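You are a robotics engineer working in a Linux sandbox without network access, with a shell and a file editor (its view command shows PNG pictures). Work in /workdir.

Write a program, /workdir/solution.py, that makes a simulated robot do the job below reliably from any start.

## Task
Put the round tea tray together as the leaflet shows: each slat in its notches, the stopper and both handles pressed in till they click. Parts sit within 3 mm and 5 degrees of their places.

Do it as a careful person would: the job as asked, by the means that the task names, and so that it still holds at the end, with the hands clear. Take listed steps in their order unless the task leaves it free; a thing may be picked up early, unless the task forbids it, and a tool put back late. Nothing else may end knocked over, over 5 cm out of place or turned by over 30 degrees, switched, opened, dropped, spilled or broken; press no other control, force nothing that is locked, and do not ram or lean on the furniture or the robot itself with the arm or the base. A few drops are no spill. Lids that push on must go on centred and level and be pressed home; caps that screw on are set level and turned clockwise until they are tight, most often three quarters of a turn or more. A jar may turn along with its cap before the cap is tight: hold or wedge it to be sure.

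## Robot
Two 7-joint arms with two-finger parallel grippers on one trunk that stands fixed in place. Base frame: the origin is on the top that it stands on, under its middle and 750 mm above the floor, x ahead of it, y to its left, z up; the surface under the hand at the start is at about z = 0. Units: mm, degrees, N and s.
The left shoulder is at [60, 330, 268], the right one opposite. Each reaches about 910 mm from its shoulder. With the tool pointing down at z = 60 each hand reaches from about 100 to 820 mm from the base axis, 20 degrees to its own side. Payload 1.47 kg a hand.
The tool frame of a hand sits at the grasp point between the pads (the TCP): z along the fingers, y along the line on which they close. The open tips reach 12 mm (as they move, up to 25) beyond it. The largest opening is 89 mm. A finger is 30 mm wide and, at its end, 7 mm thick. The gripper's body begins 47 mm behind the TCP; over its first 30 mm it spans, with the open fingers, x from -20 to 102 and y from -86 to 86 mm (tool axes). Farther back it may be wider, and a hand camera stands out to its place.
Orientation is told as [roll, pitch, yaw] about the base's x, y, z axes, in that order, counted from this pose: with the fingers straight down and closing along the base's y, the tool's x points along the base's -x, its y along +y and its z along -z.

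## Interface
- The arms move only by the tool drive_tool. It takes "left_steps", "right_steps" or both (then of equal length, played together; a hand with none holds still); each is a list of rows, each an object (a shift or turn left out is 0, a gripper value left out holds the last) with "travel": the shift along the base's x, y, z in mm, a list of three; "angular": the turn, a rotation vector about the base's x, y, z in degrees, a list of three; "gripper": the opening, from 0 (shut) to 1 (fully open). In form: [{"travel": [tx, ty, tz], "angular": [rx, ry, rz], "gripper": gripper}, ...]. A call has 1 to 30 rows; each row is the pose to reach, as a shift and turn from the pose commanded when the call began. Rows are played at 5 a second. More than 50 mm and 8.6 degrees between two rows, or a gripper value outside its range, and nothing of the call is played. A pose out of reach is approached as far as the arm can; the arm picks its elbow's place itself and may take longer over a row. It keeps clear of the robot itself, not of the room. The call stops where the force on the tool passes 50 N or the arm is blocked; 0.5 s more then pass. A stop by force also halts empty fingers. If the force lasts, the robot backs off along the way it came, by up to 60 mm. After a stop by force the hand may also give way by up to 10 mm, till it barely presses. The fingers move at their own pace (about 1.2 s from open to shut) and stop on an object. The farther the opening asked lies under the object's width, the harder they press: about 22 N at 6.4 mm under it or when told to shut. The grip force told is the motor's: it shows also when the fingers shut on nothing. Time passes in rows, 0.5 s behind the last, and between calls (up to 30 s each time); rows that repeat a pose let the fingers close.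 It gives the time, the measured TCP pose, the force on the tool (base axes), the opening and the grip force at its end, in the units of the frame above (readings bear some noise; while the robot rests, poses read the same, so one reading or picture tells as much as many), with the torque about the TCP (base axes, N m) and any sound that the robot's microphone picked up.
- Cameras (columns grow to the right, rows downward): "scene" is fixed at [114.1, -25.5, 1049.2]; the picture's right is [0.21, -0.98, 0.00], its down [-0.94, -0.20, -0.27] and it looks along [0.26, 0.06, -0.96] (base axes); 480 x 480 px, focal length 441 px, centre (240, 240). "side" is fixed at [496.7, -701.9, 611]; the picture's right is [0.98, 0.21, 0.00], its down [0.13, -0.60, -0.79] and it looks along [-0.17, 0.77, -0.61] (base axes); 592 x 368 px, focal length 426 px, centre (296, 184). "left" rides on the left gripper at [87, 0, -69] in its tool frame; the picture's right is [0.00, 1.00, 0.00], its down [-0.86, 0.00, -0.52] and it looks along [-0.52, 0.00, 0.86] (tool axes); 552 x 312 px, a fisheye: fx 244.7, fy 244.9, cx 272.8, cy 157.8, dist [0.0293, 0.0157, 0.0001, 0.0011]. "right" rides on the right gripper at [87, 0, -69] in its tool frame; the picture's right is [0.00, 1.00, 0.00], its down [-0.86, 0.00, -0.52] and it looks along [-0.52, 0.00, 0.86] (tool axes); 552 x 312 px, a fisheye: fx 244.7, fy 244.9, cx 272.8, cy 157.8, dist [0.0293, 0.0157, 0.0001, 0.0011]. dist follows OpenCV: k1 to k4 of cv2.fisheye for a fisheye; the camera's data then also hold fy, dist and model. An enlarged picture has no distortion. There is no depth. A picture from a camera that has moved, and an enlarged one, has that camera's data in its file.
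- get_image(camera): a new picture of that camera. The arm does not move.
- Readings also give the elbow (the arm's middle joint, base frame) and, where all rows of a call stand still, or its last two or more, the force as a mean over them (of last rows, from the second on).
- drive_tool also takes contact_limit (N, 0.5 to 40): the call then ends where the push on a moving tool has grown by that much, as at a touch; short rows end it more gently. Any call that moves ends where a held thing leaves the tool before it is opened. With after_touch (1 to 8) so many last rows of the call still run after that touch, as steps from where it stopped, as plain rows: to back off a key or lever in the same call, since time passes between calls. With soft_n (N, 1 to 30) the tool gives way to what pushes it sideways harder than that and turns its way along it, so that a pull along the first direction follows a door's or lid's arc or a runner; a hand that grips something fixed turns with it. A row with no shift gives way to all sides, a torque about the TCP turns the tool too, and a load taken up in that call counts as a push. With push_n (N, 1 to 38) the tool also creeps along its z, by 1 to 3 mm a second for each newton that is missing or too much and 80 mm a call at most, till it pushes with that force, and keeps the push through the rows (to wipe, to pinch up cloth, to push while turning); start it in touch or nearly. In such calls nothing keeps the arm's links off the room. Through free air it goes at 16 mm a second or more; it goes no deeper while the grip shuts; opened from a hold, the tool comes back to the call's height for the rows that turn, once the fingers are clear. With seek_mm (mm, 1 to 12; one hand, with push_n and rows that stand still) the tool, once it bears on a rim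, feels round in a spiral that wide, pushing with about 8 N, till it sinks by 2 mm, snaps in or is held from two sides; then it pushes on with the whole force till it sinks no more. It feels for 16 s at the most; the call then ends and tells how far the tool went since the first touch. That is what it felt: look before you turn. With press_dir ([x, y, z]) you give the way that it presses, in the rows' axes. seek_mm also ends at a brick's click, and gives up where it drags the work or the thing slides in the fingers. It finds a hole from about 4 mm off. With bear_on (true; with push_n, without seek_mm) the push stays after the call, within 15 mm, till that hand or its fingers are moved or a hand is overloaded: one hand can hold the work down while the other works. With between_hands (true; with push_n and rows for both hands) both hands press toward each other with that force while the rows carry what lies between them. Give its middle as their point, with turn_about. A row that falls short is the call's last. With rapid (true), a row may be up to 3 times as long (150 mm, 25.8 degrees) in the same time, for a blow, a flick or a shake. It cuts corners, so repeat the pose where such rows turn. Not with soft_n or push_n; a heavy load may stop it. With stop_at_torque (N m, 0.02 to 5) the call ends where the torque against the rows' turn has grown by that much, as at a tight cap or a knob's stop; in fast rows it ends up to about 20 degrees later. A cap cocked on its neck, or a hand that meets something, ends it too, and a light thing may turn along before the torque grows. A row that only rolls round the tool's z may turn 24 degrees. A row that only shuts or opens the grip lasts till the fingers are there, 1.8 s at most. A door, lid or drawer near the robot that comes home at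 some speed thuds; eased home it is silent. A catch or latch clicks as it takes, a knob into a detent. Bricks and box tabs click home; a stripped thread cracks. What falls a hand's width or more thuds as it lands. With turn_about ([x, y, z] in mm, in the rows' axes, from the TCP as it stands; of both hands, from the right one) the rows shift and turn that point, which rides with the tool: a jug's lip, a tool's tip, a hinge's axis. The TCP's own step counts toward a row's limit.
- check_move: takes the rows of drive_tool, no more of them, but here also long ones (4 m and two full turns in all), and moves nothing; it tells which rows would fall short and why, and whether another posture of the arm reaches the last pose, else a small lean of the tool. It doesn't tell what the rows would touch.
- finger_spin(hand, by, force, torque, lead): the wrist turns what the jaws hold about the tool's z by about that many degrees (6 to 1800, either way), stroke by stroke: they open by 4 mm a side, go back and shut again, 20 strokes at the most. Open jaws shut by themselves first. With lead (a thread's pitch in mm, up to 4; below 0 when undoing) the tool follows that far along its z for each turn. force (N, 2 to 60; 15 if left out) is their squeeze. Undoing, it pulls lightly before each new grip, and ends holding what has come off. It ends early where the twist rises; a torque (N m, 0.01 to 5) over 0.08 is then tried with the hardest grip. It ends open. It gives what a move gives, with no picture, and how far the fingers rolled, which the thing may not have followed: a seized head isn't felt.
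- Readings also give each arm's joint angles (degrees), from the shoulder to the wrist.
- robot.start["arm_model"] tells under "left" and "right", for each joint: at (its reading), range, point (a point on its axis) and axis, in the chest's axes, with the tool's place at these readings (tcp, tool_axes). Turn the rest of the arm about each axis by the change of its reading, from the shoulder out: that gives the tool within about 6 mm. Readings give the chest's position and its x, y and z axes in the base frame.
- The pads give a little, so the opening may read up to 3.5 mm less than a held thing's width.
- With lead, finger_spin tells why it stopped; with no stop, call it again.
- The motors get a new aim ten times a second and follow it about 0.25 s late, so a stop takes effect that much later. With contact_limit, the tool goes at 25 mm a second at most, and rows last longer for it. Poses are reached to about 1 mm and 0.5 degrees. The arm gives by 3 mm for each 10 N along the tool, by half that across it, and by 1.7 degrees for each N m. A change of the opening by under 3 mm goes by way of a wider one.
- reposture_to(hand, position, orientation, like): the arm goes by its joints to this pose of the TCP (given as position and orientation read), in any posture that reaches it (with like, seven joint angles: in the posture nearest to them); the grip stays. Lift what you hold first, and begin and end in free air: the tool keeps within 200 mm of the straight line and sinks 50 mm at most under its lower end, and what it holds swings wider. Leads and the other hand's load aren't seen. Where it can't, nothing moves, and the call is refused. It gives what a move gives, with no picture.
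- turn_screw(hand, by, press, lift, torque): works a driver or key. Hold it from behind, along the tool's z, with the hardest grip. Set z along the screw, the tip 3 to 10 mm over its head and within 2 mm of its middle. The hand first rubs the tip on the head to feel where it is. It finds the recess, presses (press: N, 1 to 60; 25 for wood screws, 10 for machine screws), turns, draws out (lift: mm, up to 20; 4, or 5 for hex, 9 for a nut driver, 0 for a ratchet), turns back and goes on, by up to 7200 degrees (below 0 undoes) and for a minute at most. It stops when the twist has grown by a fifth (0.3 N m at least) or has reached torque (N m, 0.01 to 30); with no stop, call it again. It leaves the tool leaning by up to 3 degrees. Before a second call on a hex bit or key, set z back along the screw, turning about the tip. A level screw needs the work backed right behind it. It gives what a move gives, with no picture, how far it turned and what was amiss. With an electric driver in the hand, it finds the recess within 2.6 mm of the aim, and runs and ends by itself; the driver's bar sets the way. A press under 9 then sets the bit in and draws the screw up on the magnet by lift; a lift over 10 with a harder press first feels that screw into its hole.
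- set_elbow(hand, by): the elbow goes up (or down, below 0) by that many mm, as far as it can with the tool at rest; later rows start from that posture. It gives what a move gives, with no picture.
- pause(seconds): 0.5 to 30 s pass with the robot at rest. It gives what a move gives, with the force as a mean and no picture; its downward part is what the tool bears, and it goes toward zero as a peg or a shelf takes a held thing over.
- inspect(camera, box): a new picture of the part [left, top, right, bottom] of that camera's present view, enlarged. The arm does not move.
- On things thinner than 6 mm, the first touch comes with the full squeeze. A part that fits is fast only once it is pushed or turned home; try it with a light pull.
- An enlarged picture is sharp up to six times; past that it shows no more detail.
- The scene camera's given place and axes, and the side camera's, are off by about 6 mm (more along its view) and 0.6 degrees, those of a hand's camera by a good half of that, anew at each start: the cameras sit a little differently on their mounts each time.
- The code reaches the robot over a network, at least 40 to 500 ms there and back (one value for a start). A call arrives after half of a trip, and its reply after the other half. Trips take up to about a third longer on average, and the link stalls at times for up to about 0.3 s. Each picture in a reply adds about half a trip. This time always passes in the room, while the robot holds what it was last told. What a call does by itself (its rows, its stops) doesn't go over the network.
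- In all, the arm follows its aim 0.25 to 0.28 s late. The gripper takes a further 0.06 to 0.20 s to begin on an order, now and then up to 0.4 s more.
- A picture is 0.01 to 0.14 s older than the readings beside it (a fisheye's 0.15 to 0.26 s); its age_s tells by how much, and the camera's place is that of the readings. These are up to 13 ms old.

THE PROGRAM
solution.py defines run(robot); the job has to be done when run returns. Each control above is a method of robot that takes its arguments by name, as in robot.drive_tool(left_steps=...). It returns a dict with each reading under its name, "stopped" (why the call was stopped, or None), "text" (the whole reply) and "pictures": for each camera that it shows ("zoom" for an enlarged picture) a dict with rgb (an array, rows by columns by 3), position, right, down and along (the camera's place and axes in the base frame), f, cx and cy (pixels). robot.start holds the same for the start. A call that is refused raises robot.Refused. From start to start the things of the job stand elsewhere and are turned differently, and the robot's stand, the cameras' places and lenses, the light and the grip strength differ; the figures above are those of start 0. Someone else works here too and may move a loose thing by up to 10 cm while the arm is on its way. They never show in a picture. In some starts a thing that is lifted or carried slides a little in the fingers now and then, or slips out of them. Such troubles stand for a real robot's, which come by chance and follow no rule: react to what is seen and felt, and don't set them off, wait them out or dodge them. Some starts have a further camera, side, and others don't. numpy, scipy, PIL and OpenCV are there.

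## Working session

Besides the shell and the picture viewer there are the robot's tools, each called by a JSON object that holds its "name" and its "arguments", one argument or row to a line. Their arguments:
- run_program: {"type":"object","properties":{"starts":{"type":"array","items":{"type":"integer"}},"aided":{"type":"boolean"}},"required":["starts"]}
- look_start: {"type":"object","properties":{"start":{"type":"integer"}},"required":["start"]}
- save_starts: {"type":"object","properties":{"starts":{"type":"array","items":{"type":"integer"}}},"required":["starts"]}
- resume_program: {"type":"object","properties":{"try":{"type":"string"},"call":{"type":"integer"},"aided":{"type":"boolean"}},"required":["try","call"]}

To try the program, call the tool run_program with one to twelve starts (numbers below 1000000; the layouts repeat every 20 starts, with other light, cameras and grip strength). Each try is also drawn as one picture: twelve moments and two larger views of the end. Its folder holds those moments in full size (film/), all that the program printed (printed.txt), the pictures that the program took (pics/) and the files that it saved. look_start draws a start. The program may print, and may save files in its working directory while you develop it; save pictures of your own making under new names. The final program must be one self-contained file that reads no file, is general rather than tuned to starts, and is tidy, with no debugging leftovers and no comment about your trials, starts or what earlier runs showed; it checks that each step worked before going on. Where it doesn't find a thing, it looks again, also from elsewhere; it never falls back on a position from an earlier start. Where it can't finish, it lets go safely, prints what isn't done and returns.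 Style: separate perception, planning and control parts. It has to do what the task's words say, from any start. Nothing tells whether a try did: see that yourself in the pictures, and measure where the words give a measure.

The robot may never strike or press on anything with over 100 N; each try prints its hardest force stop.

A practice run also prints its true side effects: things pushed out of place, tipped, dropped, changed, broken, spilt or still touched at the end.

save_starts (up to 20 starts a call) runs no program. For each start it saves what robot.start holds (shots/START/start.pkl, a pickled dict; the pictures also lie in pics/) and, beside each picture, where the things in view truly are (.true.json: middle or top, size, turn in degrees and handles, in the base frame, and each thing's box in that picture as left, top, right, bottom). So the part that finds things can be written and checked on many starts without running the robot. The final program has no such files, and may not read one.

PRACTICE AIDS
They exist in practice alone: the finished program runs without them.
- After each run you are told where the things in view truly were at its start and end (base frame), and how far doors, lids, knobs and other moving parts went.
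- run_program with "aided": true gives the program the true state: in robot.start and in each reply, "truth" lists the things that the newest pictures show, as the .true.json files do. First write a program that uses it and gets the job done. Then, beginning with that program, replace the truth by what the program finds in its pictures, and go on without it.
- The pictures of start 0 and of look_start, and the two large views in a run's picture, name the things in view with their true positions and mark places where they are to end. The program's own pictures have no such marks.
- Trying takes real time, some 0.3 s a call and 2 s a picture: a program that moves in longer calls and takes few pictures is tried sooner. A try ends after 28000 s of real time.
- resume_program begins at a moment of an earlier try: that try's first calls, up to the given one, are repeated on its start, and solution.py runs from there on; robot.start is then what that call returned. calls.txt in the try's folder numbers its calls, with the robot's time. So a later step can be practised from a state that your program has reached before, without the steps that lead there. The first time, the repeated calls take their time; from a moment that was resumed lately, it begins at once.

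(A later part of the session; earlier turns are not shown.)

```bash
cd /workdir; cat dev/hooks.py; ls shots | head -3; ls shots/900/pics; cat shots/900/pics/*scene.true.json | head -c 1500
```

```text
import time, pickle, traceback, os
_T0=time.time(); _LOG=open('log.txt','w'); _N=[0]; _VIEWS=[]; _CALLS=[0]
np.set_printoptions(precision=2,suppress=True,linewidth=200)
def log(*a): print(*a,file=_LOG,flush=True)
def _pose(T): return f"{T[:3,3].round(1)} yaw {heading(T[:,0]):.1f} pitch {np.degrees(np.arcsin(T[2,0])):.1f} roll {np.degrees(np.arctan2(T[2,1],T[2,2])):.1f}"
_call=Link.call
_CPU=[0]
def _logged(self,name,**k):
    _c0=self.readings['clock']; _q0=self.readings.get(str(k.get('hand'))+'_joint angles'); _cpu=time.process_time()-_CPU[0]; _CPU[0]=time.process_time()
    try: r=_call(self,name,**k)
    except Setback as e: log('   REFUSED',name,e,k.get('hand'),np.round(k.get('position',0)),np.round(k.get('like',0)),self.readings['left_joint angles'],self.readings['right_joint angles']); raise
    _CALLS[0]+=1
    s=k.get('hand') or k.get('camera') or ('left' if 'left_steps' in k else 'right'); R=self.readings
    opts={a:b for a,b in k.items() if a not in('left_steps','right_steps','hand','position','orientation','like','camera','press_dir')}
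    rows=k.get(s+'_steps'); extra={a:b for a,b in r.items() if not a.startswith(('left','right','chest','stopped in')) and 'times; it' not in a and a not in('pictures','text','truth','clock','stopped')}
    log(f"  #{_CALLS[0]} t={R['clock']:.0f} {name[:5]} {s[0]}",(len(rows),np.round(rows[-1].get('travel',()),1),rows[0].get('gripper','')) if rows else '',opts or '',*(('->',R[s+'_position'],'F',R[s+'_wrist_force'],*(('T',R[s+'_wrist_torque']) if rows and len(rows) in(8,9) and not opts else ()),'o',R[s+'_opening'],'g',R[s+'_gripper_force']) if name!='inspect' else ()),(r.get('stopped') or '').replace('the force on the tool changed by as much as was asked','TOUCH').split('; the commanded')[0].replace('stopped in ','').replace(f'({s} hand)',''),extra or '')
    if name=='reposture_to':
        dq=np.abs(np.array(R[s+'_joint angles'])-k['like']).max(); took=R['clock']-_c0
        log('      Q',s[0],np.round(_q0).astype(int),np.round(k['like']).astype(int),'dev %.0f'%dq,np.round(R[s+'_joint angles']).astype(int) if dq>8 else '','took %.1f cpu %.1f'%(took,_cpu),'other',np.round(R[('left' if s=='right' else 'right')+'_joint angles']).astype(int))
    if r.get('stopped') and 'as much as was asked' not in r['stopped']: log('      TEXT',' | '.join(l for l in r['text'].split('\n') if not l.startswith(('left_','right_','chest','clock')))[:500])
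    return r
Link.call=_logged
_vinit=View.__init__
def _vi(self,picture,T,hand,shields):
    _vinit(self,picture,T,hand,shields); self.rgb=picture['rgb']; self.n=_CALLS[0]
    self.raw=dict(f=picture['f'],cx=picture['cx'],cy=picture['cy'],rgb=cv2.imencode('.png',picture['rgb'])[1])
    os.makedirs('v',exist_ok=True)
    pickle.dump((self.raw,T,hand.side,hand.camera_error,[(s.limits,s.T) for s in shields],hand.T,hand.held and (hand.held.shape.name,hand.held.T,hand.held.width)),open(f'v/{self.n}.pkl','wb'))
View.__init__=_vi
def _fitlog(name):
    f=globals()[name]
    def g(*a,**k):
        t=time.process_time(); r=f(*a,**k)
        views=[v for x in list(a)+list(k.values()) if isinstance(x,list) for v in x if isinstance(v,View)]
        for x in (r if isinstance(r,list) else [r]):
            log(f' {name}',[v.n for v in views],*((x.shape.name if x.shape else '',_pose(x.T),'s %.2f l %.0f'%(x.support,x.length)) if isinstance(x,Fit) else (x if x is None else _pose(x),)),'%.1fs'%(time.process_time()-t))
            if isinstance(x,Fit) and name!='spot_parts': pickle.dump((name,[v.n for v in views],x.shape and x.shape.name,x.T),_FITS); _FITS.flush()
        return r
    globals()[name]=g
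_FITS=open('fits.pkl','wb')
for _n in('measure_tub','measure_part','measure_held','check_held','measure_fitted','spot_parts','spot_tub'): _fitlog(_n)
_fit_part=fit_part
def fit_part(*a,**k):
    r=_fit_part(*a,**k)
    caller=traceback.extract_stack(limit=2)[0].name
    if caller not in('<genexpr>','attempt','best_fit','check_held','<listcomp>'):
        log(' fit in',caller,[v.n for v in a[2]],r.shape.name,_pose(r.T),'s %.2f l %.0f'%(r.support,r.length),'from',_pose(a[1])); pickle.dump((caller,[v.n for v in a[2]],r.shape.name,r.T),_FITS); _FITS.flush()
    return r
def _wrap(cls,name):
    f=getattr(cls,name)
    def g(self,*a,**k):
        d=[x.side if isinstance(x,Hand) else x.shape.name+str(x.T[:3,3].round(1)) if isinstance(x,(Place,Fit)) else f'T {_pose(x.T)} grip {x.grip and (x.grip.width,x.grip.cost,x.grip.T[:3,3].round(1))}' if isinstance(x,Reach) else _pose(x) if isinstance(x,np.ndarray) and x.shape==(4,4) else '' for x in a]
        log(f'== {name}',*d,f'[real {time.time()-_T0:.0f} cpu {time.process_time():.0f}]')
        if name=='fill': pickle.dump(dict(bench={a:b for a,b in vars(self.bench).items() if a in('tall','margin','tub','side')},loose=[(x.shape.name,x.T,x.support) for x in self.bench.loose],fitted=[T for T in self.bench.fitted.values()],cam=[h.camera_error for h in self.hands]),open(f'state_{_CALLS[0]}.pkl','wb'))
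        try: r=f(self,*a,**k)
        except Setback as e: log('   SETBACK',name,type(e).__name__,e); raise
        if name=='examine': log('   held',_pose(a[0].held.T),a[0].held.width)
        return r
    setattr(cls,name,g)
for _n in('prepare','calibrate','find_tub','find_part','pick','grasp','examine','pass_over','line_up','insert','confirm','recover','fill','press_home','make_room','work_free','put_down','review','true_up','slide','survey','finish'):
    if hasattr(Fitter,_n): _wrap(Fitter,_n)
_run=run
def run(robot):
    try: _run(robot)
    except Exception: log(traceback.format_exc()); print(traceback.format_exc()[-600:])
    print('leant:',open('log.txt').read().count('TEXT the'),end=' ')
    print('calls',_CALLS[0],'real %.0f cpu %.0f'%(time.time()-_T0,time.process_time()))
0
1
10
000_left.json
000_left.png
000_left.true.json
000_right.json
000_right.png
000_right.true.json
000_scene.json
000_scene.png
000_scene.true.json
000_side.json
000_side.png
000_side.true.json
{"time_s": 0.0, "things": [{"name": "longest dark slat", "centre": [288.0, 245.0, 20.0], "size": [168.0, 13.0, 14.0], "yaw": 0.0, "tilt": 0, "foot_top_z": [13.0, 27.0], "box": [114, 224, 144, 308]}, {"name": "long pale slat", "centre": [251.0, 392.0, 17.0], "size": [161.0, 13.0, 14.0], "yaw": 133.0, "tilt": 0, "foot_top_z": [10.0, 24.0], "box": [14, 245, 91, 289]}, {"name": "long pale slat", "centre": [288.0, 303.0, 20.0], "size": [161.0, 13.0, 14.0], "yaw": 0.0, "tilt": 0, "foot_top_z": [13.0, 27.0], "box": [86, 220, 115, 299]}, {"name": "short dark slat", "centre": [289.0, 216.0, 20.0], "size": [138.0, 13.0, 14.0], "yaw": 0.0, "tilt": 0, "foot_top_z": [13.0, 27.0], "box": [131, 235, 156, 303]}, {"name": "short dark slat", "centre": [288.0, 274.0, 20.0], "size": [138.0, 13.0, 14.0], "yaw": 0.0, "tilt":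 0, "foot_top_z": [13.0, 27.0], "box": [102, 228, 128, 297]}, {"name": "short pale slat", "centre": [454.0, 243.0, 15.0], "size": [84.0, 13.0, 14.0], "yaw": -15.0, "tilt": 90, "foot_top_z": [8.0, 21.0], "box": [140, 171, 167, 208]}, {"name": "short pale slat", "centre": [560.0, 239.0, 7.0], "size": [84.0, 13.0, 14.0], "yaw": -78.0, "tilt": 0, "foot_top_z": [0.0, 14.0], "box": [149, 140, 189, 149]}, {"name": "notched bearer", "centre": [287.0, -140.0, 12.0], "size": [158.0, 8.0, 24.0], "yaw": -179.0, "tilt": 0, "foot_top_z": [0.0, 24.0], "box": [312, 271, 331, 353]}, {"name": "notched bearer", "centre": [302.0, -206.0, 20.0], "size": [158.0, 8.0, 24.0], "yaw": 0.0, "tilt": 0, "f
```

```bash
cd /workdir; cat src/00_head.py src/20_shapes.py
```

```text
"""Puts the round tea tray together in the leaflet's order.

The hand cameras survey the table, are calibrated on the tub and then measure
each part before it is gripped, in the fingers and after it is fitted. A part
that lies the wrong way up is passed from one hand to the other.

Sections: geometry, shapes, perception, planning, control, the job.
"""
import itertools
import re
from collections import Counter
from contextlib import suppress
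from dataclasses import dataclass
from functools import lru_cache, partial

import cv2
import numpy as np
from scipy import ndimage
from scipy.optimize import linear_sum_assignment
from scipy.spatial import ConvexHull, cKDTree
from scipy.spatial.transform import Rotation
# ======================================================================
# Shapes: the gripper, the tub and the parts, with the ways to hold them
# ======================================================================

FULL_OPENING = 89.0
HALF_FINGER = 15.5
CAMERA_MOUNT = pose((86.7, 0, -69.2), frame_from(x=Y, z=(-0.5177, 0, 0.8556)))


def tip_reach(opening):
    """How far the finger tips stand beyond the TCP."""
    return np.sqrt(55.0 ** 2 - (opening / 2 - 9) ** 2) - 30.2


def gripper_boxes(opening):
    """The gripper in its tool frame; the first four boxes are the fingers."""
    y, tip, x = opening / 2, tip_reach(opening), HALF_FINGER
    fingers = [(-x, x, s * y, s * (y + 7), tip - 40, tip) for s in (1, -1)]
    fingers += [(-9, 9, s * (y + 7), s * (y + 13.5), tip - 40, tip - 10.5) for s in (1, -1)]
    linkage = [(-x, x, s * max(y - 8, 0), s * (y + 19), tip - 56, tip - 38) for s in (1, -1)]
    linkage += [(-x, x, -52 - 0.38 * opening, 52 + 0.38 * opening, -85, tip - 54)]
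    body = [(-22, 30, -52, 52, -80, -46), (-38, 38, -52, 52, -175, -78), (-57, -33, -16, 16, -119, -80),
            (70, 110, -14, 14, -98, -62), (30, 85, -14, 14, -125, -80), (-38, 38, -38, 38, -250, -175)]
    return Boxes(fingers + linkage + body)


@lru_cache(maxsize=64)
def gripper_skin(opening):
    """Points on the gripper, dense on the fingers."""
    limits = gripper_boxes(opening).limits
    return np.vstack([Boxes(limits[:4]).surface(4), Boxes(limits[4:7]).surface(12), Boxes(limits[7:]).surface(22)])


def tint(red=0.0, yellow=0.0, light=0.0):
    """Weights on log R, G, B that measure red over green, green over blue, and brightness."""
    return np.array([red, yellow - red, -yellow], np.float32) + np.float32(light / 3)


LIGHT = tint(light=1)
# A finish is the tint by which it stands out, and the range of its red against its yellow.
PALE, DARK = (tint(0.3, 0.8, 0.18), (-9, 0.055)), (tint(1, -0.2, 0.06), (0.035, 0.6))
BRASS, RED = (tint(0, 0.7, 0.12), (-9, 0.07)), (tint(0.6, -0.2, 0), (0.45, 9))


def block(x0, x1, y0, y1, z0, z1):
    return np.array(list(itertools.product((x0, x1), (y0, y1), (z0, z1))), float)


def turned(*profile, x=0.0):
    """Corners of an upright round piece with the given (radius, height) rings."""
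    return np.vstack([ring(radius, z, 24, (x, 0)) for radius, z in profile])


@dataclass(eq=False)
class Grip:
    T: np.ndarray       # the tool in the part's frame
    width: float
    cost: float
    fits: bool          # the part can be fitted in this grip


def grips(point, approach, closing, width, cost=0.0, fits=False, leans=(0, 15, -15, 30, -30)):
    """Grips whose finger tips reach down to point, both ways round and leaning about the closing line."""
    found = []
    for sign, lean in itertools.product((1, -1), leans):
        upright = frame_from(y=sign * np.asarray(closing), z=approach)
        R = upright @ rot(lean * Y)
        low_corner = -np.sign(lean) * HALF_FINGER * R[:, 0]
        aside = low_corner @ upright[:, 0] * (1 - 0.8 * min(abs(lean) / 30, 1))
        tips = np.asarray(point, float) - low_corner + aside * upright[:, 0]
        found.append(Grip(pose(tips - tip_reach(width) * R[:, 2], R), width, cost + (lean / 20) ** 2, fits))
    return found


class Shape:
    """A part as convex pieces about its middle: x along it, z up when it is fitted."""

    def __init__(self, name, finish, pieces, symmetries, holds):
        self.name, self.kind, self.pieces, self.symmetries = name, name.split()[-1], pieces, symmetries
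        self.tint, self.shade = finish
        self.long = self.kind in ("slat", "bearer")
        self.corners = np.vstack(pieces)
        self.size = np.ptp(self.corners, axis=0)
        self.grips = sorted(holds, key=lambda grip: grip.cost)
        self.skin = np.vstack([self._skin(piece) for piece in pieces])
        self.outline = self.skin[np.unique(np.floor(self.skin / 5), axis=0, return_index=True)[1]]

    @staticmethod
    def _skin(piece):
        lines = [np.linspace(a, b, int((b - a) / 1.2) + 2) for a, b in zip(piece.min(0), piece.max(0))]
        grid = np.stack(np.meshgrid(*lines), -1).reshape(-1, 3)
        faces = ConvexHull(piece).equations
        outside = (grid @ faces[:, :3].T + faces[:, 3]).max(1)
        return grid[(outside < 0.1) & (outside > -1.2)]

    def resembles(self, other):
        return other is self or (self.long and other.long)

    def coloured_like(self, other):
        return min(self.shade[1], other.shade[1]) - max(self.shade[0], other.shade[0]) > 0.1

    def lying_at(self, position, turn):
        """The ways in which the part may rest at a place; turn is the heading of a long part."""
        ways = {"slat": [(turn, 0), (turn, 90)],
                "bearer": [(turn, roll) for roll in (0, 90, -90, 180)],
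                "handle": [(yaw, roll) for yaw in range(0, 360, 30) for roll in (0, 90) if roll or yaw < 180],
                "stopper": [(0, 0), (0, 180)] + [(yaw, roll) for yaw in range(0, 360, 45) for roll in (40, 100)]}
        return [pose(position, rot(yaw * Z) @ rot(roll * X)) for yaw, roll in ways[self.kind]]

    def error(self, A, B):
        """Distance and angle between two poses of the part, allowing for its symmetry."""
        if self.kind == "stopper":
            return gap(A, B)[0], angle_between(A[:3, 2], B[:3, 2])
        return min((gap(A @ S, B) for S in self.symmetries), key=lambda pair: pair[1])


HALF_TURN = [pose(), spin(180 * Z)]
NOTCH_PITCH = 23.0


def slat(name, finish, length):
    profile = (5.8, -7), (6.5, -6.3), (6.5, 6.3), (5.8, 7)
    pieces = [np.vstack([turned(*profile, x=s * (length / 2 - 6.5)) for s in (1, -1)])]
    holds = []
    for x, s in itertools.product((0, 15, -15, 35, -35, 50, -50, 63, -63), (1, -1)):
        if abs(x) < length / 2 - 5:
            holds += grips((x, 0, -1.5 * s), -s * Z, Y, 13, (x / 20) ** 2, fits=True)
            holds += grips((x, -2 * s, 0), -s * Y, Z, 14, abs(abs(x) - 40) / 8)
    return Shape(name, finish, pieces, HALF_TURN + [spin(180 * X), spin(180 * Y)], holds)


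def bearer():
    pieces = [block(-79, 79, -4, 4, -12, 6)]
    for middle in NOTCH_PITCH * np.arange(-3.5, 4):
        a, b = np.clip([middle - 4.6, middle + 4.6], -79, 79)
        top = np.where(np.abs([a, b]) < 79, [a + 1.5, b - 1.5], [a, b])
        pieces.append(np.vstack([block(a, b, -4, 4, 5, 10.5), block(*top, -4, 4, 11, 12)]))
    holds = []
    for x in (0, 15, -15, 28, -28):
        holds += grips((x, 0, -2), -Z, Y, 8, (x / 20) ** 2, fits=True)
    for x, s in itertools.product((23, -23, 46, -46, 68, -68), (1, -1)):
        holds += grips((x, -2 * s, 0), -s * Y, Z, 24, abs(abs(x) - 46) / 15, leans=(0, 10, -10))
        holds += grips((x, 0, 2 * s), s * Z, Y, 8, abs(abs(x) - 46) / 15)
    return Shape("bearer", PALE, pieces, HALF_TURN, holds)


def handle():
    def section(s, angle):
        out = np.array([s * np.cos(np.radians(angle)), 0, np.sin(np.radians(angle))])
        return np.array([s * 11, 0, 7.5]) + 10 * out + ring(4, 0, 16)[:, :2] @ np.array([out, Y])

    pieces = [np.vstack([section(1, 90), section(-1, 90)])]
    for s in (1, -1):
        pieces += [np.vstack([section(s, a), section(s, a + 22.5)]) for a in np.arange(0, 90, 22.5)]
        pieces += [turned((r, z0), (r, z1), x=21 * s) for r, z0, z1 in ((4, -12, 7.5), (5.5, -14.5, -11.5), (3, -21.5, -14))]
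    holds = []
    for s in (1, -1):
        holds += grips((8 * s, 0, 0), -Z, Y, 8, fits=True, leans=(0, 15, -15, 30, -30, 40, -40))
        holds += grips((5 * s, 0, 0), -Z, Y, 8, 0.3, fits=True, leans=(0, 15, -15))
        holds += grips((17 * s, 0, 0), -Z, Y, 8, 2.5, fits=True, leans=(0, 15, -15, 30, -30, 36, -36))
        holds += grips((24 * s, 0, 0), -Z, Y, 8, 4)
        holds += grips((0, -4 * s, 5), -s * Y, X, 50, leans=(0, 20, -20))
        holds += grips((0, -4 * s, 8), -s * Y, X, 50, 0.5, leans=(0, 10, -10))
        holds += grips((0, -4.5 * s, -14), -s * Y, X, 53, 2, leans=(0, 10, -10))
        holds += grips((0, -3.8 * s, 17.5), -s * Y, Z, 8, 3, leans=(22, -22, 30, -30, 40, -40))
    holds += grips((0, 0, -6), -Z, X, 50, 5, fits=True)
    return Shape("handle", BRASS, pieces, HALF_TURN, holds)


def stopper():
    pieces = [turned((3.8, -11), (4.6, -10.2), (4.6, -4)), turned((9.5, -5), (9.5, -2)), turned((7, -3), (7, 9.5), (5.8, 11))]
    turns = [spin(angle * Z) for angle in range(0, 360, 30)]
    holds = grips((0, 0, -0.5), -Z, Y, 14, fits=True, leans=(0, 15, 22, 30, 37, 44))
    holds += grips((0, 0, 3.5), -Z, Y, 14, 1, fits=True, leans=(0, 20))
    holds += grips((0, 0, -1), Z, Y, 19, leans=(0, 20)) + grips((9, 0, -1), Z, Y, 19, 1.5, leans=(0,))
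    holds += grips((0, 0, -6), Z, Y, 9, 1, leans=(0,))
    for grip, swing in itertools.product(grips((-5, 0, -15), -X, Y, 19, leans=(0,)), (0, 9, 16)):
        holds.append(Grip(swung(grip.T, -3.5 * Z, swing * Y), 19, swing / 20, False))
    holds += grips((-5.5, 0, -3.5), -X, Y, 19, 1, leans=(25, -25, 35, -35, 45, -45))
    holds = [Grip(S @ grip.T, grip.width, grip.cost, grip.fits) for grip in holds for S in turns]
    return Shape("stopper", RED, pieces, turns, holds)


STOPPER, BEARER, HANDLE = stopper(), bearer(), handle()
SLATS = [slat("longest dark slat", DARK, 168), slat("long pale slat", PALE, 161),
         slat("short dark slat", DARK, 138), slat("short pale slat", PALE, 84)]

# The tub's frame: x along the bearers, y from ear to ear, z up from the table.
TUB_RADIUS, TUB_HEIGHT, TUB_FLOOR = 95.0, 42.0, 10.0
BEARER_Y, HOLE_X, HOLE_Y = 26.3, 21.0, 106.1
BOARD_HEIGHT, CLOTH_HEIGHT = 7.5, 17.0


@dataclass(eq=False)
class Place:
    """Where a part belongs in the tub's frame; it enters its seat depth mm above that."""
    shape: Shape
    T: np.ndarray
    depth: float
    clicks: bool = False


def leaflet():
    """The places in the order in which they are filled."""
    places = [Place(STOPPER, pose((0, 0, TUB_FLOOR + 5)), 6, clicks=True)]
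    places += [Place(BEARER, pose((0, s * BEARER_Y, TUB_FLOOR + 12)), 12) for s in (1, -1)]
    for notch in (0, 1, -1, 2, -2, 3, -3):
        places.append(Place(SLATS[abs(notch)], pose((notch * NOTCH_PITCH, 0, TUB_FLOOR + 25), rot(90 * Z)), 6))
    return places + [Place(HANDLE, pose((0, s * HOLE_Y, TUB_HEIGHT + 13.3)), 8, clicks=True) for s in (1, -1)]


def tub_boxes():
    """The tub's outer form, with its ears."""
    body = [(-x, x, -y, y, 0, TUB_HEIGHT) for x, y, _ in ring(TUB_RADIUS + 1, 0, 60)[1:15]]
    return Boxes(body + [(-32, 32, -115, 115, TUB_HEIGHT - 10, TUB_HEIGHT)])


@lru_cache(maxsize=1)
def tub_skin():
    """Points over the tub's floor, rim and ears."""
    x, y = np.mgrid[-96:96:0.7, -116:116:0.7].reshape(2, -1)
    radius = np.hypot(x, y)
    inside = (radius < TUB_RADIUS) | ((np.abs(x) < 32) & (np.abs(y) < 115.2))
    return np.column_stack([x, y, np.where(radius > 88, TUB_HEIGHT, TUB_FLOOR)])[inside]
```

```bash
cd /workdir; cat src/45_bench.py
```

```text
LOW_THINGS = 56.0       # the parts, the tub and their holders all stay under this height
SPIRE_HEIGHT = 265.0    # tall things are given this height at least, as a thin top such as an open lid may go unseen
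SPARE_OPENING, LEAST_SPARE = 9.0, 3.7
NUDGE, LONG_NUDGE = 18.0, 32.0      # how far a part is moved to make room for the fingers; a long one lengthwise
MISHAP_COST = 3.0
BASE_SIZES = (85, 62), (74, 190)        # radius and height of the foot and the column of an arm


class Bench:
    """What is known of the table: the tub, the parts and what stands around them."""

    def __init__(self, arms, postures):
        self.arms = arms
        self.side = max(np.max([arm.balls(q)[0][:, 1] + arm.radii for arm, q in zip(arms, postures)]), 475)
        self.stands = [column(POST, POST_RADIUS, 900)] + [column(arm.shoulder[:2], *size) for arm in arms for size in BASE_SIZES]
        self.fixed = Terrain((-700, self.side)).at_least(280, 200).at_least(400, 550)
        self.tall, self.greys, self.margin = np.empty((0, 3)), np.empty((0, 3)), 0
        self.tub, self.loose, self.fitted = None, [], {}
        self.clutter, self.mishaps, self.bumps, self.nudged = None, [], [], []

    def take_in(self, tall, margin):
        """Replaces the cautious guess at the surroundings by the tall points that were seen."""
        known = [arm.shoulder for arm in self.arms] + [self.tub[:3, 3]]
        self.tall = solid_points(tall[cKDTree(np.array(known)[:, :2]).query(tall[:, :2])[0] > 122])
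        self.margin = margin
        self.bound()

    def bound(self):
        """Fences the table in at a wall that was seen, or else not far beyond the parts."""
        spread = np.vstack([fit.cloud for fit in self.loose]).max(0) if self.loose else np.array([520, 560])
        tall = self.tall[self.tall[:, 2] > LOW_THINGS]
        wall = tall[(tall[:, 1] > 460) & (tall[:, 0] < 520), 1]
        side = max(np.median(wall) - 12 if len(wall) else spread[1] + 55, self.side)
        spires = tall[(tall[:, 2] > 175) & (tall[:, 0] < 560) & (tall[:, 1] < 460)]
        spires[:, 2] = np.maximum(spires[:, 2] + 15, SPIRE_HEIGHT)
        self.fixed = Terrain((-700, side)).plus([tall], self.margin).filled(71).plus([spires], 25).plus(self.stands, 2)
        self.fixed = self.fixed.at_least(400, max(spread[0] + 110, 660))

    def may_hold_parts(self, points):
        """Whether points lie on the open table, near enough to the tub and off the known parts."""
        taken = self.fixed.plus([fit.cloud + 99 * Z for fit in self.fitted_parts() + self.loose], 3)
        near = np.linalg.norm(points[..., :2] - self.tub[:2, 3], axis=-1) < 560
        return near & (taken.clearance(points * (1, 1, 0) + (LOW_THINGS + 8) * Z) > 0)

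    def fitted_parts(self):
        return [Fit(self.tub @ T, place.shape) for place, T in self.fitted.items()]

    def solids(self):
        return [fit.box() for fit in self.fitted_parts()]

    def unbook(self, place, fit):
        """Counts a fitted part as loose again."""
        del self.fitted[place]
        self.loose.append(fit)

    def base_distance(self, spot):
        return min(np.linalg.norm(spot - arm.shoulder[:2]) for arm in self.arms)

    def on_tray(self, points):
        return np.linalg.norm(points[..., :2] - self.tub[:2, 3], axis=-1) < TUB_RADIUS + 3

    def screens(self, fit):
        """The tub as boxes, if a loose part lies beside it."""
        return [] if self.on_tray(fit.T[:3, 3]) else [tub_boxes().at(self.tub)]

    def covers(self, without=None):
        """Boxes round the fitted and the long parts but one, for telling what they hide."""
        parts = [Fit(self.tub @ T, place.shape) for place, T in self.fitted.items() if place is not without]
        return [fit.box() for fit in parts + [fit for fit in self.loose if fit.shape.long] if fit is not without]

    def terrain(self, without=None, berth=2):
        """Everything on the table but one part, and but the board or cloth on which that lies."""
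        if self.tub is None:
            return self.fixed
        tray = [apply(self.tub, tub_skin())] + [fit.cloud for fit in self.fitted_parts()]
        others = [fit.cloud for fit in self.loose if fit is not without]
        if without is None or without.cloud[:, 2].min() < 4:
            others.append(self.greys)
        return self.fixed.plus(tray + self.bumps, 0).plus(others, berth)

    def airspace(self):
        return self.terrain().at_least(LOW_THINGS)

    def goal(self, place):
        """The pose for a part. The bearers have play along their slots, and the slats follow their notches."""
        if place.shape.kind != "slat":
            return self.tub @ place.T
        sides = np.array([BEARER_Y, -BEARER_Y])
        slats = [T[0, 3] - other.T[0, 3] + (sides - T[1, 3]) * T[0, 0] / T[1, 0]
                 for other, T in self.fitted.items() if other.shape.kind == "slat"]
        left, right = np.mean(slats, 0) if slats else [T[0, 3] for other, T in self.fitted.items() if other.shape is BEARER]
        skew = np.clip(np.degrees((right - left) / (2 * BEARER_Y)), -3, 3)
        return self.tub @ shifted(place.T, (left + right) / 2 * X) @ spin(skew * Z)

    def stray_slat(self):
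        """The fitted slat that lies farthest from its place, and the way there. Sideways they all move as one."""
        ways = {place: (place.T - T)[:3, 3] for place, T in self.fitted.items() if place.shape.kind == "slat"}
        place = max(ways, key=lambda place: abs(ways[place][1]))
        sideways = np.median([way[0] for way in ways.values()])
        return Fit(self.tub @ self.fitted[place], place.shape), self.tub[:3, :3] @ (sideways, ways[place][1], 0)

    def rank(self, fit):
        """Lower for the loose part that is better taken first; one that lies on the tray must go first."""
        failures = sum(np.linalg.norm(T[:2, 3] - fit.T[:2, 3]) < 25 for T in self.mishaps)
        return 0.3 * (failures // 3) - fit.support - 10 * self.on_tray(fit.T[:3, 3])

    def hemmed_in(self, fit):
        """Whether the fingers have come down more than once on something beside a part."""
        return sum(fit.box().distance(bump).min() < 25 for bump in self.bumps) > 1

    def doubt_obstacles(self, fit):
        """Forgets the low things that were thought to lie beside a part, and the grips that have failed."""
        self.greys = self.greys[fit.box().distance(self.greys) > 40]
        self.bumps, self.mishaps = [], []

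    def wariness(self, T):
        """A cost for tool poses near which something went wrong."""
        return MISHAP_COST * sum(distance < 12 and angle < 20 for distance, angle in (gap(T, other) for other in self.mishaps))


def viewpoint(target, distance, yaw, pitch):
    """The tool pose from which the hand camera looks at a target."""
    R = tool_rotation(yaw, pitch)
    return pose(target - R @ (distance * CAMERA_MOUNT[:3, :3] @ unit((0, -0.07, 1)) + CAMERA_MOUNT[:3, 3]), R)


CLOSE_VIEWS = sorted(itertools.product(range(-140, 141, 20), (0, 20, 40, 55, -15, -30), (1, 1.25, 1.5, 1.9)),
                     key=lambda view: (view[0] / 70) ** 2 + ((view[1] - 10) / 35) ** 2 + 6 * view[2])
ROUND_VIEWS = [(-110, 5, 1), (-55, 50, 1), (0, 0, 1), (55, 50, 1), (110, 5, 1), (55, -10, 1), (-55, -10, 1), (0, 35, 1)]


def awkwardness(arm, T):
    """From 0 to 1, how far the wrist has to roll from the middle of its range."""
    return angle_between(T[:3, 0] * (1, 1, 0), (T[:3, 3] - arm.shoulder) * (1, 1, 0)) / 180


def backed(T, distance):
    """A tool pose drawn back along the fingers."""
    return T @ pose(-distance * Z)


def hands_clear(taker, held_width, taken_width, margin=2.4):
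    """Whether a second tool, at pose taker in the first one's frame, can come and take over without touching."""
    moments = [(held_width, taken_width + SPARE_OPENING, backed(taker, d)) for d in (0, 15, 40)]
    moments += [(held_width + SPARE_OPENING, taken_width, shifted(taker, d * Z)) for d in (0, 15, 40)]
    return all(gripper_boxes(first).distance(apply(T, gripper_skin(round(second)))).min() > margin
               for first, second, T in moments)


@lru_cache(maxsize=None)
def tilted(shape, grip, roll):
    """The tool in a part's frame when a grip is tilted across it, and how wide the part then is between the fingers."""
    if not roll:
        return grip.T, grip.width
    tip = tip_reach(grip.width)
    T = swung(grip.T, apply(grip.T, (tip - 2) * Z), roll * grip.T[:3, 0])
    x, y, z = apply(inv(T), shape.skin).T
    between = np.r_[y[(np.abs(x) < HALF_FINGER) & (z < tip)], 0]
    return T @ pose((between.min() + between.max()) / 2 * Y), max(np.ptp(between), grip.width)


@dataclass
class Reach:
    """A tool pose, the pose in free air from which the tool goes there straight, and the posture at that."""
    T: np.ndarray
    hover: np.ndarray
    q: np.ndarray
    grip: Grip = None
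    opening: float = None


class Planner:
    """Chooses grips, and the poses for picking, passing and fitting a part."""

    def __init__(self, bench, without=None):
        self.bench, self.ground, self.air = bench, bench.terrain(without), bench.airspace()
        self.fits_in = lru_cache(None)(lambda arm, place, grip: bool(self.fitting(arm, place, inv(grip.T), grip.width)))

    def aims(self, place, held, width):
        """The tool poses that put a part, held at pose held, in its place and leave room for the fingers."""
        close = Space(None, self.ground, width + 2)
        poses = (self.bench.goal(place) @ S @ inv(held) for S in place.shape.symmetries)
        return [T for T in poses if T[2, 2] < -0.68 and close.hand_room(T) > -1.5]

    def fitting(self, arm, place, held, width):
        """How an arm fits a part that it holds, or None."""
        space = Space(arm, self.air, width, apply(held, place.shape.outline))
        for T in sorted(self.aims(place, held, width), key=lambda T: awkwardness(arm, T) + self.bench.wariness(T)):
            hover = shifted(T, max(LOW_THINGS + 8 - apply(T, space.skin)[:, 2].min(), 20) * Z)
            q = space.posture(hover, 4, then=[T])
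            if q is not None:
                return Reach(T, hover, q)
        return None

    def passings(self, giver, taker, place, held, width):
        """Yields the reaches of two arms for passing a part into a grip in which it can be fitted."""
        load = apply(held, place.shape.outline)
        space = Space(giver, self.air, width, load)
        usable = (grip for grip in place.shape.grips if grip.fits and hands_clear(held @ grip.T, width, grip.width)
                  and self.fits_in(taker, place, grip))
        for grip in itertools.islice(usable, 6):
            for T in self._meetings(giver, taker, held, held @ grip.T):
                q = space.posture(T, 15, then=[backed(T, 75)])
                if q is None:
                    continue
                theirs, other = T @ held @ grip.T, giver.obstacle(q, load)
                near = Space(taker, self.air, grip.width + SPARE_OPENING, other=other, hands_meet=True)
                far = Space(taker, self.air, grip.width + SPARE_OPENING, other=other)
                taken = near.posture(backed(theirs, 85), 10, then=[theirs])
                if taken is not None and near.hand_room(theirs) > 15 and far.clearances(taken).min() > 0:
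                    yield Reach(T, T, q), Reach(theirs, backed(theirs, 85), taken, grip, grip.width + SPARE_OPENING)
                    break

    def _meetings(self, giver, taker, held, theirs):
        """Poses for the giving tool in which both tools come from their own sides, the lower ones first."""
        across = unit(Z - theirs[:3, 2])
        down = unit(Z + theirs[:3, 2] + 0.01 * X) if theirs[2, 2] > -0.95 else X
        own = frame_from(x=across, y=down)
        toward = unit(taker.shoulder - giver.shoulder)
        options = []
        for x, z, tip, swing in itertools.product((290, 240), (130, 170, 220), (0, 30, -30, 60, -60, 90, 180), (0, 20, -20)):
            R = rot(swing * Z) @ rot(-tip * Y) @ frame_from(x=toward, y=-Z) @ own.T
            T = pose(np.array([x, self.bench.tub[1, 3] / 2, z]) - R @ held[:3, 3], R)
            options.append((z / 60 + abs(tip) / 40 + abs(swing) / 25 - x / 100 + self.bench.wariness(T), T))
        return [T for _, T in sorted(options, key=lambda option: option[0])[:40]]

    def pickings(self, arm, fit, serves, patience):
        """Yields the reaches for picking up a part in a grip that serves; gives up after some that do not."""
        support = [column(fit.T[:2, 3], 60, max(fit.cloud[:, 2].min() - 1.5, 0))]
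        roomy, tight = (ground.plus(support, 2) for ground in (self.ground, self.bench.terrain(fit, berth=0)))
        useless = []
        for T, grip, opening, squeezed in self._holds(arm, fit):
            if grip in useless or len(useless) > patience:
                continue
            space, close = Space(arm, self.air, opening), Space(arm, tight if squeezed else roomy, opening)
            hover = backed(T, max((LOW_THINGS + 8 - apply(T, space.skin)[:, 2].min()) / -T[2, 2], 45))
            clear = all(close.hand_room(blend(T, hover, share)) > -1 for share in (0, 0.2, 0.5))
            q = space.posture(hover, 4, then=[T, *self.lifting(T, fit)]) if clear else None
            if q is not None and serves(grip):
                yield Reach(T, hover, q, grip, opening)
            elif q is not None:
                useless.append(grip)

    def _holds(self, arm, fit):
        """Tool poses from above with their grips and openings, and whether the fingers are to squeeze in
        close by other parts; the best first. Some are tilted across the part."""
        options = []
        for grip, roll in itertools.product(fit.shape.grips, (0, 10, -10, 18, -18)):
            if roll and (fit.shape is STOPPER or grip.width > 20):
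                continue
            T, width = tilted(fit.shape, grip, roll)
            T = fit.T @ T
            if T[2, 2] < -0.69 and self.bench.wariness(T) < 2 * MISHAP_COST:
                slant = (angle_between(T[:3, 2], -Z) / 25) ** 2 + abs(roll) / 2.5
                cost = grip.cost + slant + awkwardness(arm, T) + self.bench.wariness(T)
                options += [(cost + extra, T, grip, width + spare, spare == LEAST_SPARE)
                            for extra, spare in ((0, SPARE_OPENING), (4, LEAST_SPARE + 1), (10, LEAST_SPARE))]
        return [option[1:] for option in sorted(options, key=lambda option: option[0])]

    def picking(self, arms, fit, place, any_grip=True):
        """An arm and its reach for a part: in a grip in which it is fitted, or else passed to the
        other arm, or else in any grip, to lay it where it is easier to take."""
        def direct(arm, grip):
            return grip.fits and self.fits_in(arm, place, grip)

        def passed(arm, grip):
            return any(self.passings(arm, arms[arm is arms[0]], place, inv(grip.T), grip.width))

        demands = [(direct, 30), (passed, 10)] + [(lambda *_: True, 0)] * any_grip
        for (serves, patience), arm in itertools.product(demands, arms):
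            for reach in self.pickings(arm, fit, partial(serves, arm), patience):
                return arm, reach
        return None, None

    def lifting(self, T, fit):
        """The tool poses that lift a part; the last but one just clears its holder. Before that, a part under the
        tub's ear is drawn out, and a handle that stands aslant is set upright, as a pin may be cocked in a socket.
        From beside an arm's base the part leaves the way the tool came."""
        cloud, poses = apply(inv(self.bench.tub), fit.cloud), [T]
        under = cloud[(np.abs(cloud[:, 0]) < 35) & (np.abs(cloud[:, 1]) > 93) & (np.abs(cloud[:, 1]) < 118)]
        slant = angle_between(fit.T[:3, 2], Z)
        if len(under) and under[:, 2].max() < TUB_HEIGHT - 9:
            outward = np.sign(under[0, 1]) * (119 - np.abs(under[:, 1]).min()) * self.bench.tub[:3, 1]
            poses += [shifted(T, 4 * Z), shifted(T, 4 * Z + outward)]
        elif fit.shape is HANDLE and 4 < slant < 30:
            pin = max(apply(fit.T, [(s * HOLE_X, 0, -18) for s in (1, -1)]), key=lambda point: point[2])
            poses.append(swung(T, pin, slant * unit(np.cross(fit.T[:3, 2], Z))))
        clear, rise = shifted(poses[-1], 9 * Z), max(LOW_THINGS - fit.cloud[:, 2].min(), 16)
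        by_base = self.bench.base_distance(fit.T[:2, 3]) < 150
        return poses[1:] + [clear, backed(clear, rise / -T[2, 2]) if by_base else shifted(clear, rise * Z)]

    def touches(self, arm, fit, way=0 * Z, behind=False):
        """Yields the reaches that set the shut finger tips on a part, or else behind it, for going a way from there."""
        close, options = Space(arm, self.ground, 0), []
        leans = [0 * X] + [lean * axis for lean in (18, 34) for axis in ring(1, 0, 8)] * bool(way.any())
        for turn, lean in itertools.product(range(0, 360, 90), leans):
            R = rot(lean) @ tool_rotation(heading(fit.T[:, 0]) + turn)
            for cost, position in self._behind(fit, R, way) if behind else self._on_top(fit, R, way):
                T, crosswise = pose(position, R), turn % 180 > 0
                cost += awkwardness(arm, T) + self.bench.wariness(T) + np.linalg.norm(lean) / 9
                options.append((cost + (not behind and crosswise == way.any()), T))
        for _, T in sorted(options, key=lambda option: option[0]):
            end = shifted(T, way + 3 * behind * unit(way))
            if all(close.hand_room(blend(T, end, share)) > 0.5 for share in (0, 1, 0.5)):
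                hover = shifted(T, max(LOW_THINGS + 8 - apply(T, close.skin)[:, 2].min(), 20) * Z)
                q = Space(arm, self.air, 0).posture(hover, 4, then=[shifted(T, -5 * Z), end])
                if q is not None:
                    yield Reach(T, hover, q)

    @staticmethod
    def _on_top(fit, R, way):
        """Yields costs and places of the tool, turned by R, at which the shut tips stand on a part."""
        tips, cloud = gripper_skin(0) @ R.T, fit.cloud
        lowest = tips[tips[:, 2] < tips[:, 2].min() + 0.3].mean(0)
        spots = [x * X for x in (0, 25, -25, 35, -35, 60, -60) if abs(x) < fit.shape.size[0] / 2] if fit.shape.long \
            else [(fit.shape.size[2] / 2 - 4) * Z]
        for spot in spots:
            top = apply(fit.T, spot)
            top[2] = cloud[np.linalg.norm(cloud[:, :2] - top[:2], axis=1) < 8, 2].max()
            for ahead in (0, 3, 6) if way.any() else (0,):
                yield ahead / 3 + abs(spot[0]) / 20, top + ahead * unit(way) - lowest

    @staticmethod
    def _behind(fit, R, way):
        """Yields costs and places of the tool, turned by R, at which the shut tips stand just behind a part."""
        axes = frame_from(x=way, z=Z)
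        tips, cloud = gripper_skin(0) @ R.T @ axes, fit.cloud @ axes
        low, high = cloud.min(0), cloud.max(0)
        height = low[2] + min(0.45 * (high[2] - low[2]), 9) - tips[:, 2].min()
        tips = tips[tips[:, 2] + height < high[2]]
        for aside in np.array([0, 0.3, -0.3]) * (high[1] - low[1]):
            line = (low[1] + high[1]) / 2 + aside
            back = cloud[np.abs(cloud[:, 1] - line) < np.ptp(tips[:, 1]) / 2, 0].min()
            yield abs(aside) / 20, axes @ (back - 3 - tips[:, 0].max(), line - tips[:, 1].mean(), height)

    def nudges(self, fit):
        """The ways in which a part is free to be moved, those toward open ground first, and whether it is to be
        pushed from behind or, which is less sure, dragged under the finger tips."""
        along, across = rot(heading(fit.T[:, 0]) * Z).T[:2]
        ways = NUDGE * ring(1, 0, 8)
        if fit.shape.long:
            ways = [s * way for s in (1, -1) for way in (NUDGE * across, LONG_NUDGE * along)]
        foot = apply(fit.T, fit.shape.outline) * (1, 1, 0) + (fit.cloud[:, 2].min() + 3) * Z
        around = (foot[::4, None] + np.vstack([ring(radius, 0, 8) for radius in (4, 12, 22, 40)])).reshape(-1, 3)

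        def blocked(points):
            return np.mean(self.ground.clearance(points) < 0)

        def cost(nudge):
            way, behind = nudge
            toward_bumps = sum(unit(bump.mean(0) - fit.T[:3, 3]) @ unit(way) for bump in self.bench.bumps)
            tried = sum(pushed == behind and angle_between(way, other) < 30 for other, pushed in self.bench.nudged)
            return 10 * blocked(around + way) + toward_bumps + 2 * tried - 0.7 * behind

        free = [way for way in ways if max(blocked(foot + way / 2), blocked(foot + way) - 0.1) < blocked(foot) + 0.1]
        return sorted(itertools.product(free, (True, False)), key=cost)

    def restings(self, arm, shape, held, width):
        """Yields the reaches for laying a held part down level on bare table, well away from the arms' bases.
        No more than two have the same heading."""
        axis = held[:3, 0] if abs(held[1, 2]) > 0.7 else held[:3, 2]
        lean, load = (heading(axis[[2, 0]]) + 45) % 90 - 45, apply(held, shape.outline)
        close, space = Space(arm, self.ground, width + SPARE_OPENING + 6, load), Space(arm, self.air, width, load)
        options, cramped, offered = [], self.ground.plus([self.bench.greys], 25), Counter()
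        for x, y, yaw in itertools.product(range(-175, 176, 25), range(-300, 301, 30), range(0, 360, 45)):
            R, spot = tool_rotation(yaw) @ rot(-lean * Y), self.bench.tub[:2, 3] + (x, y)
            T = pose(np.r_[spot - (R @ held[:3, 3])[:2], -(load @ R[2]).min()], R)
            if spot[0] > 175 and self.bench.base_distance(spot) > 235:
                laid = apply(T, load)
                crowding = 100 * self.bench.clutter(laid) + 5 * np.mean(cramped.clearance(laid * (1, 1, 0)) < 0)
                options.append((crowding + awkwardness(arm, T) / 2, yaw, T))
        for _, yaw, T in sorted(options, key=lambda option: option[0]):
            hover = shifted(T, (LOW_THINGS + 8) * Z)
            q = space.posture(hover, 4, then=[T]) if offered[yaw] < 2 and close.hand_room(T) > -3 else None
            if q is not None:
                offered[yaw] += 1
                yield Reach(T, hover, q)
```

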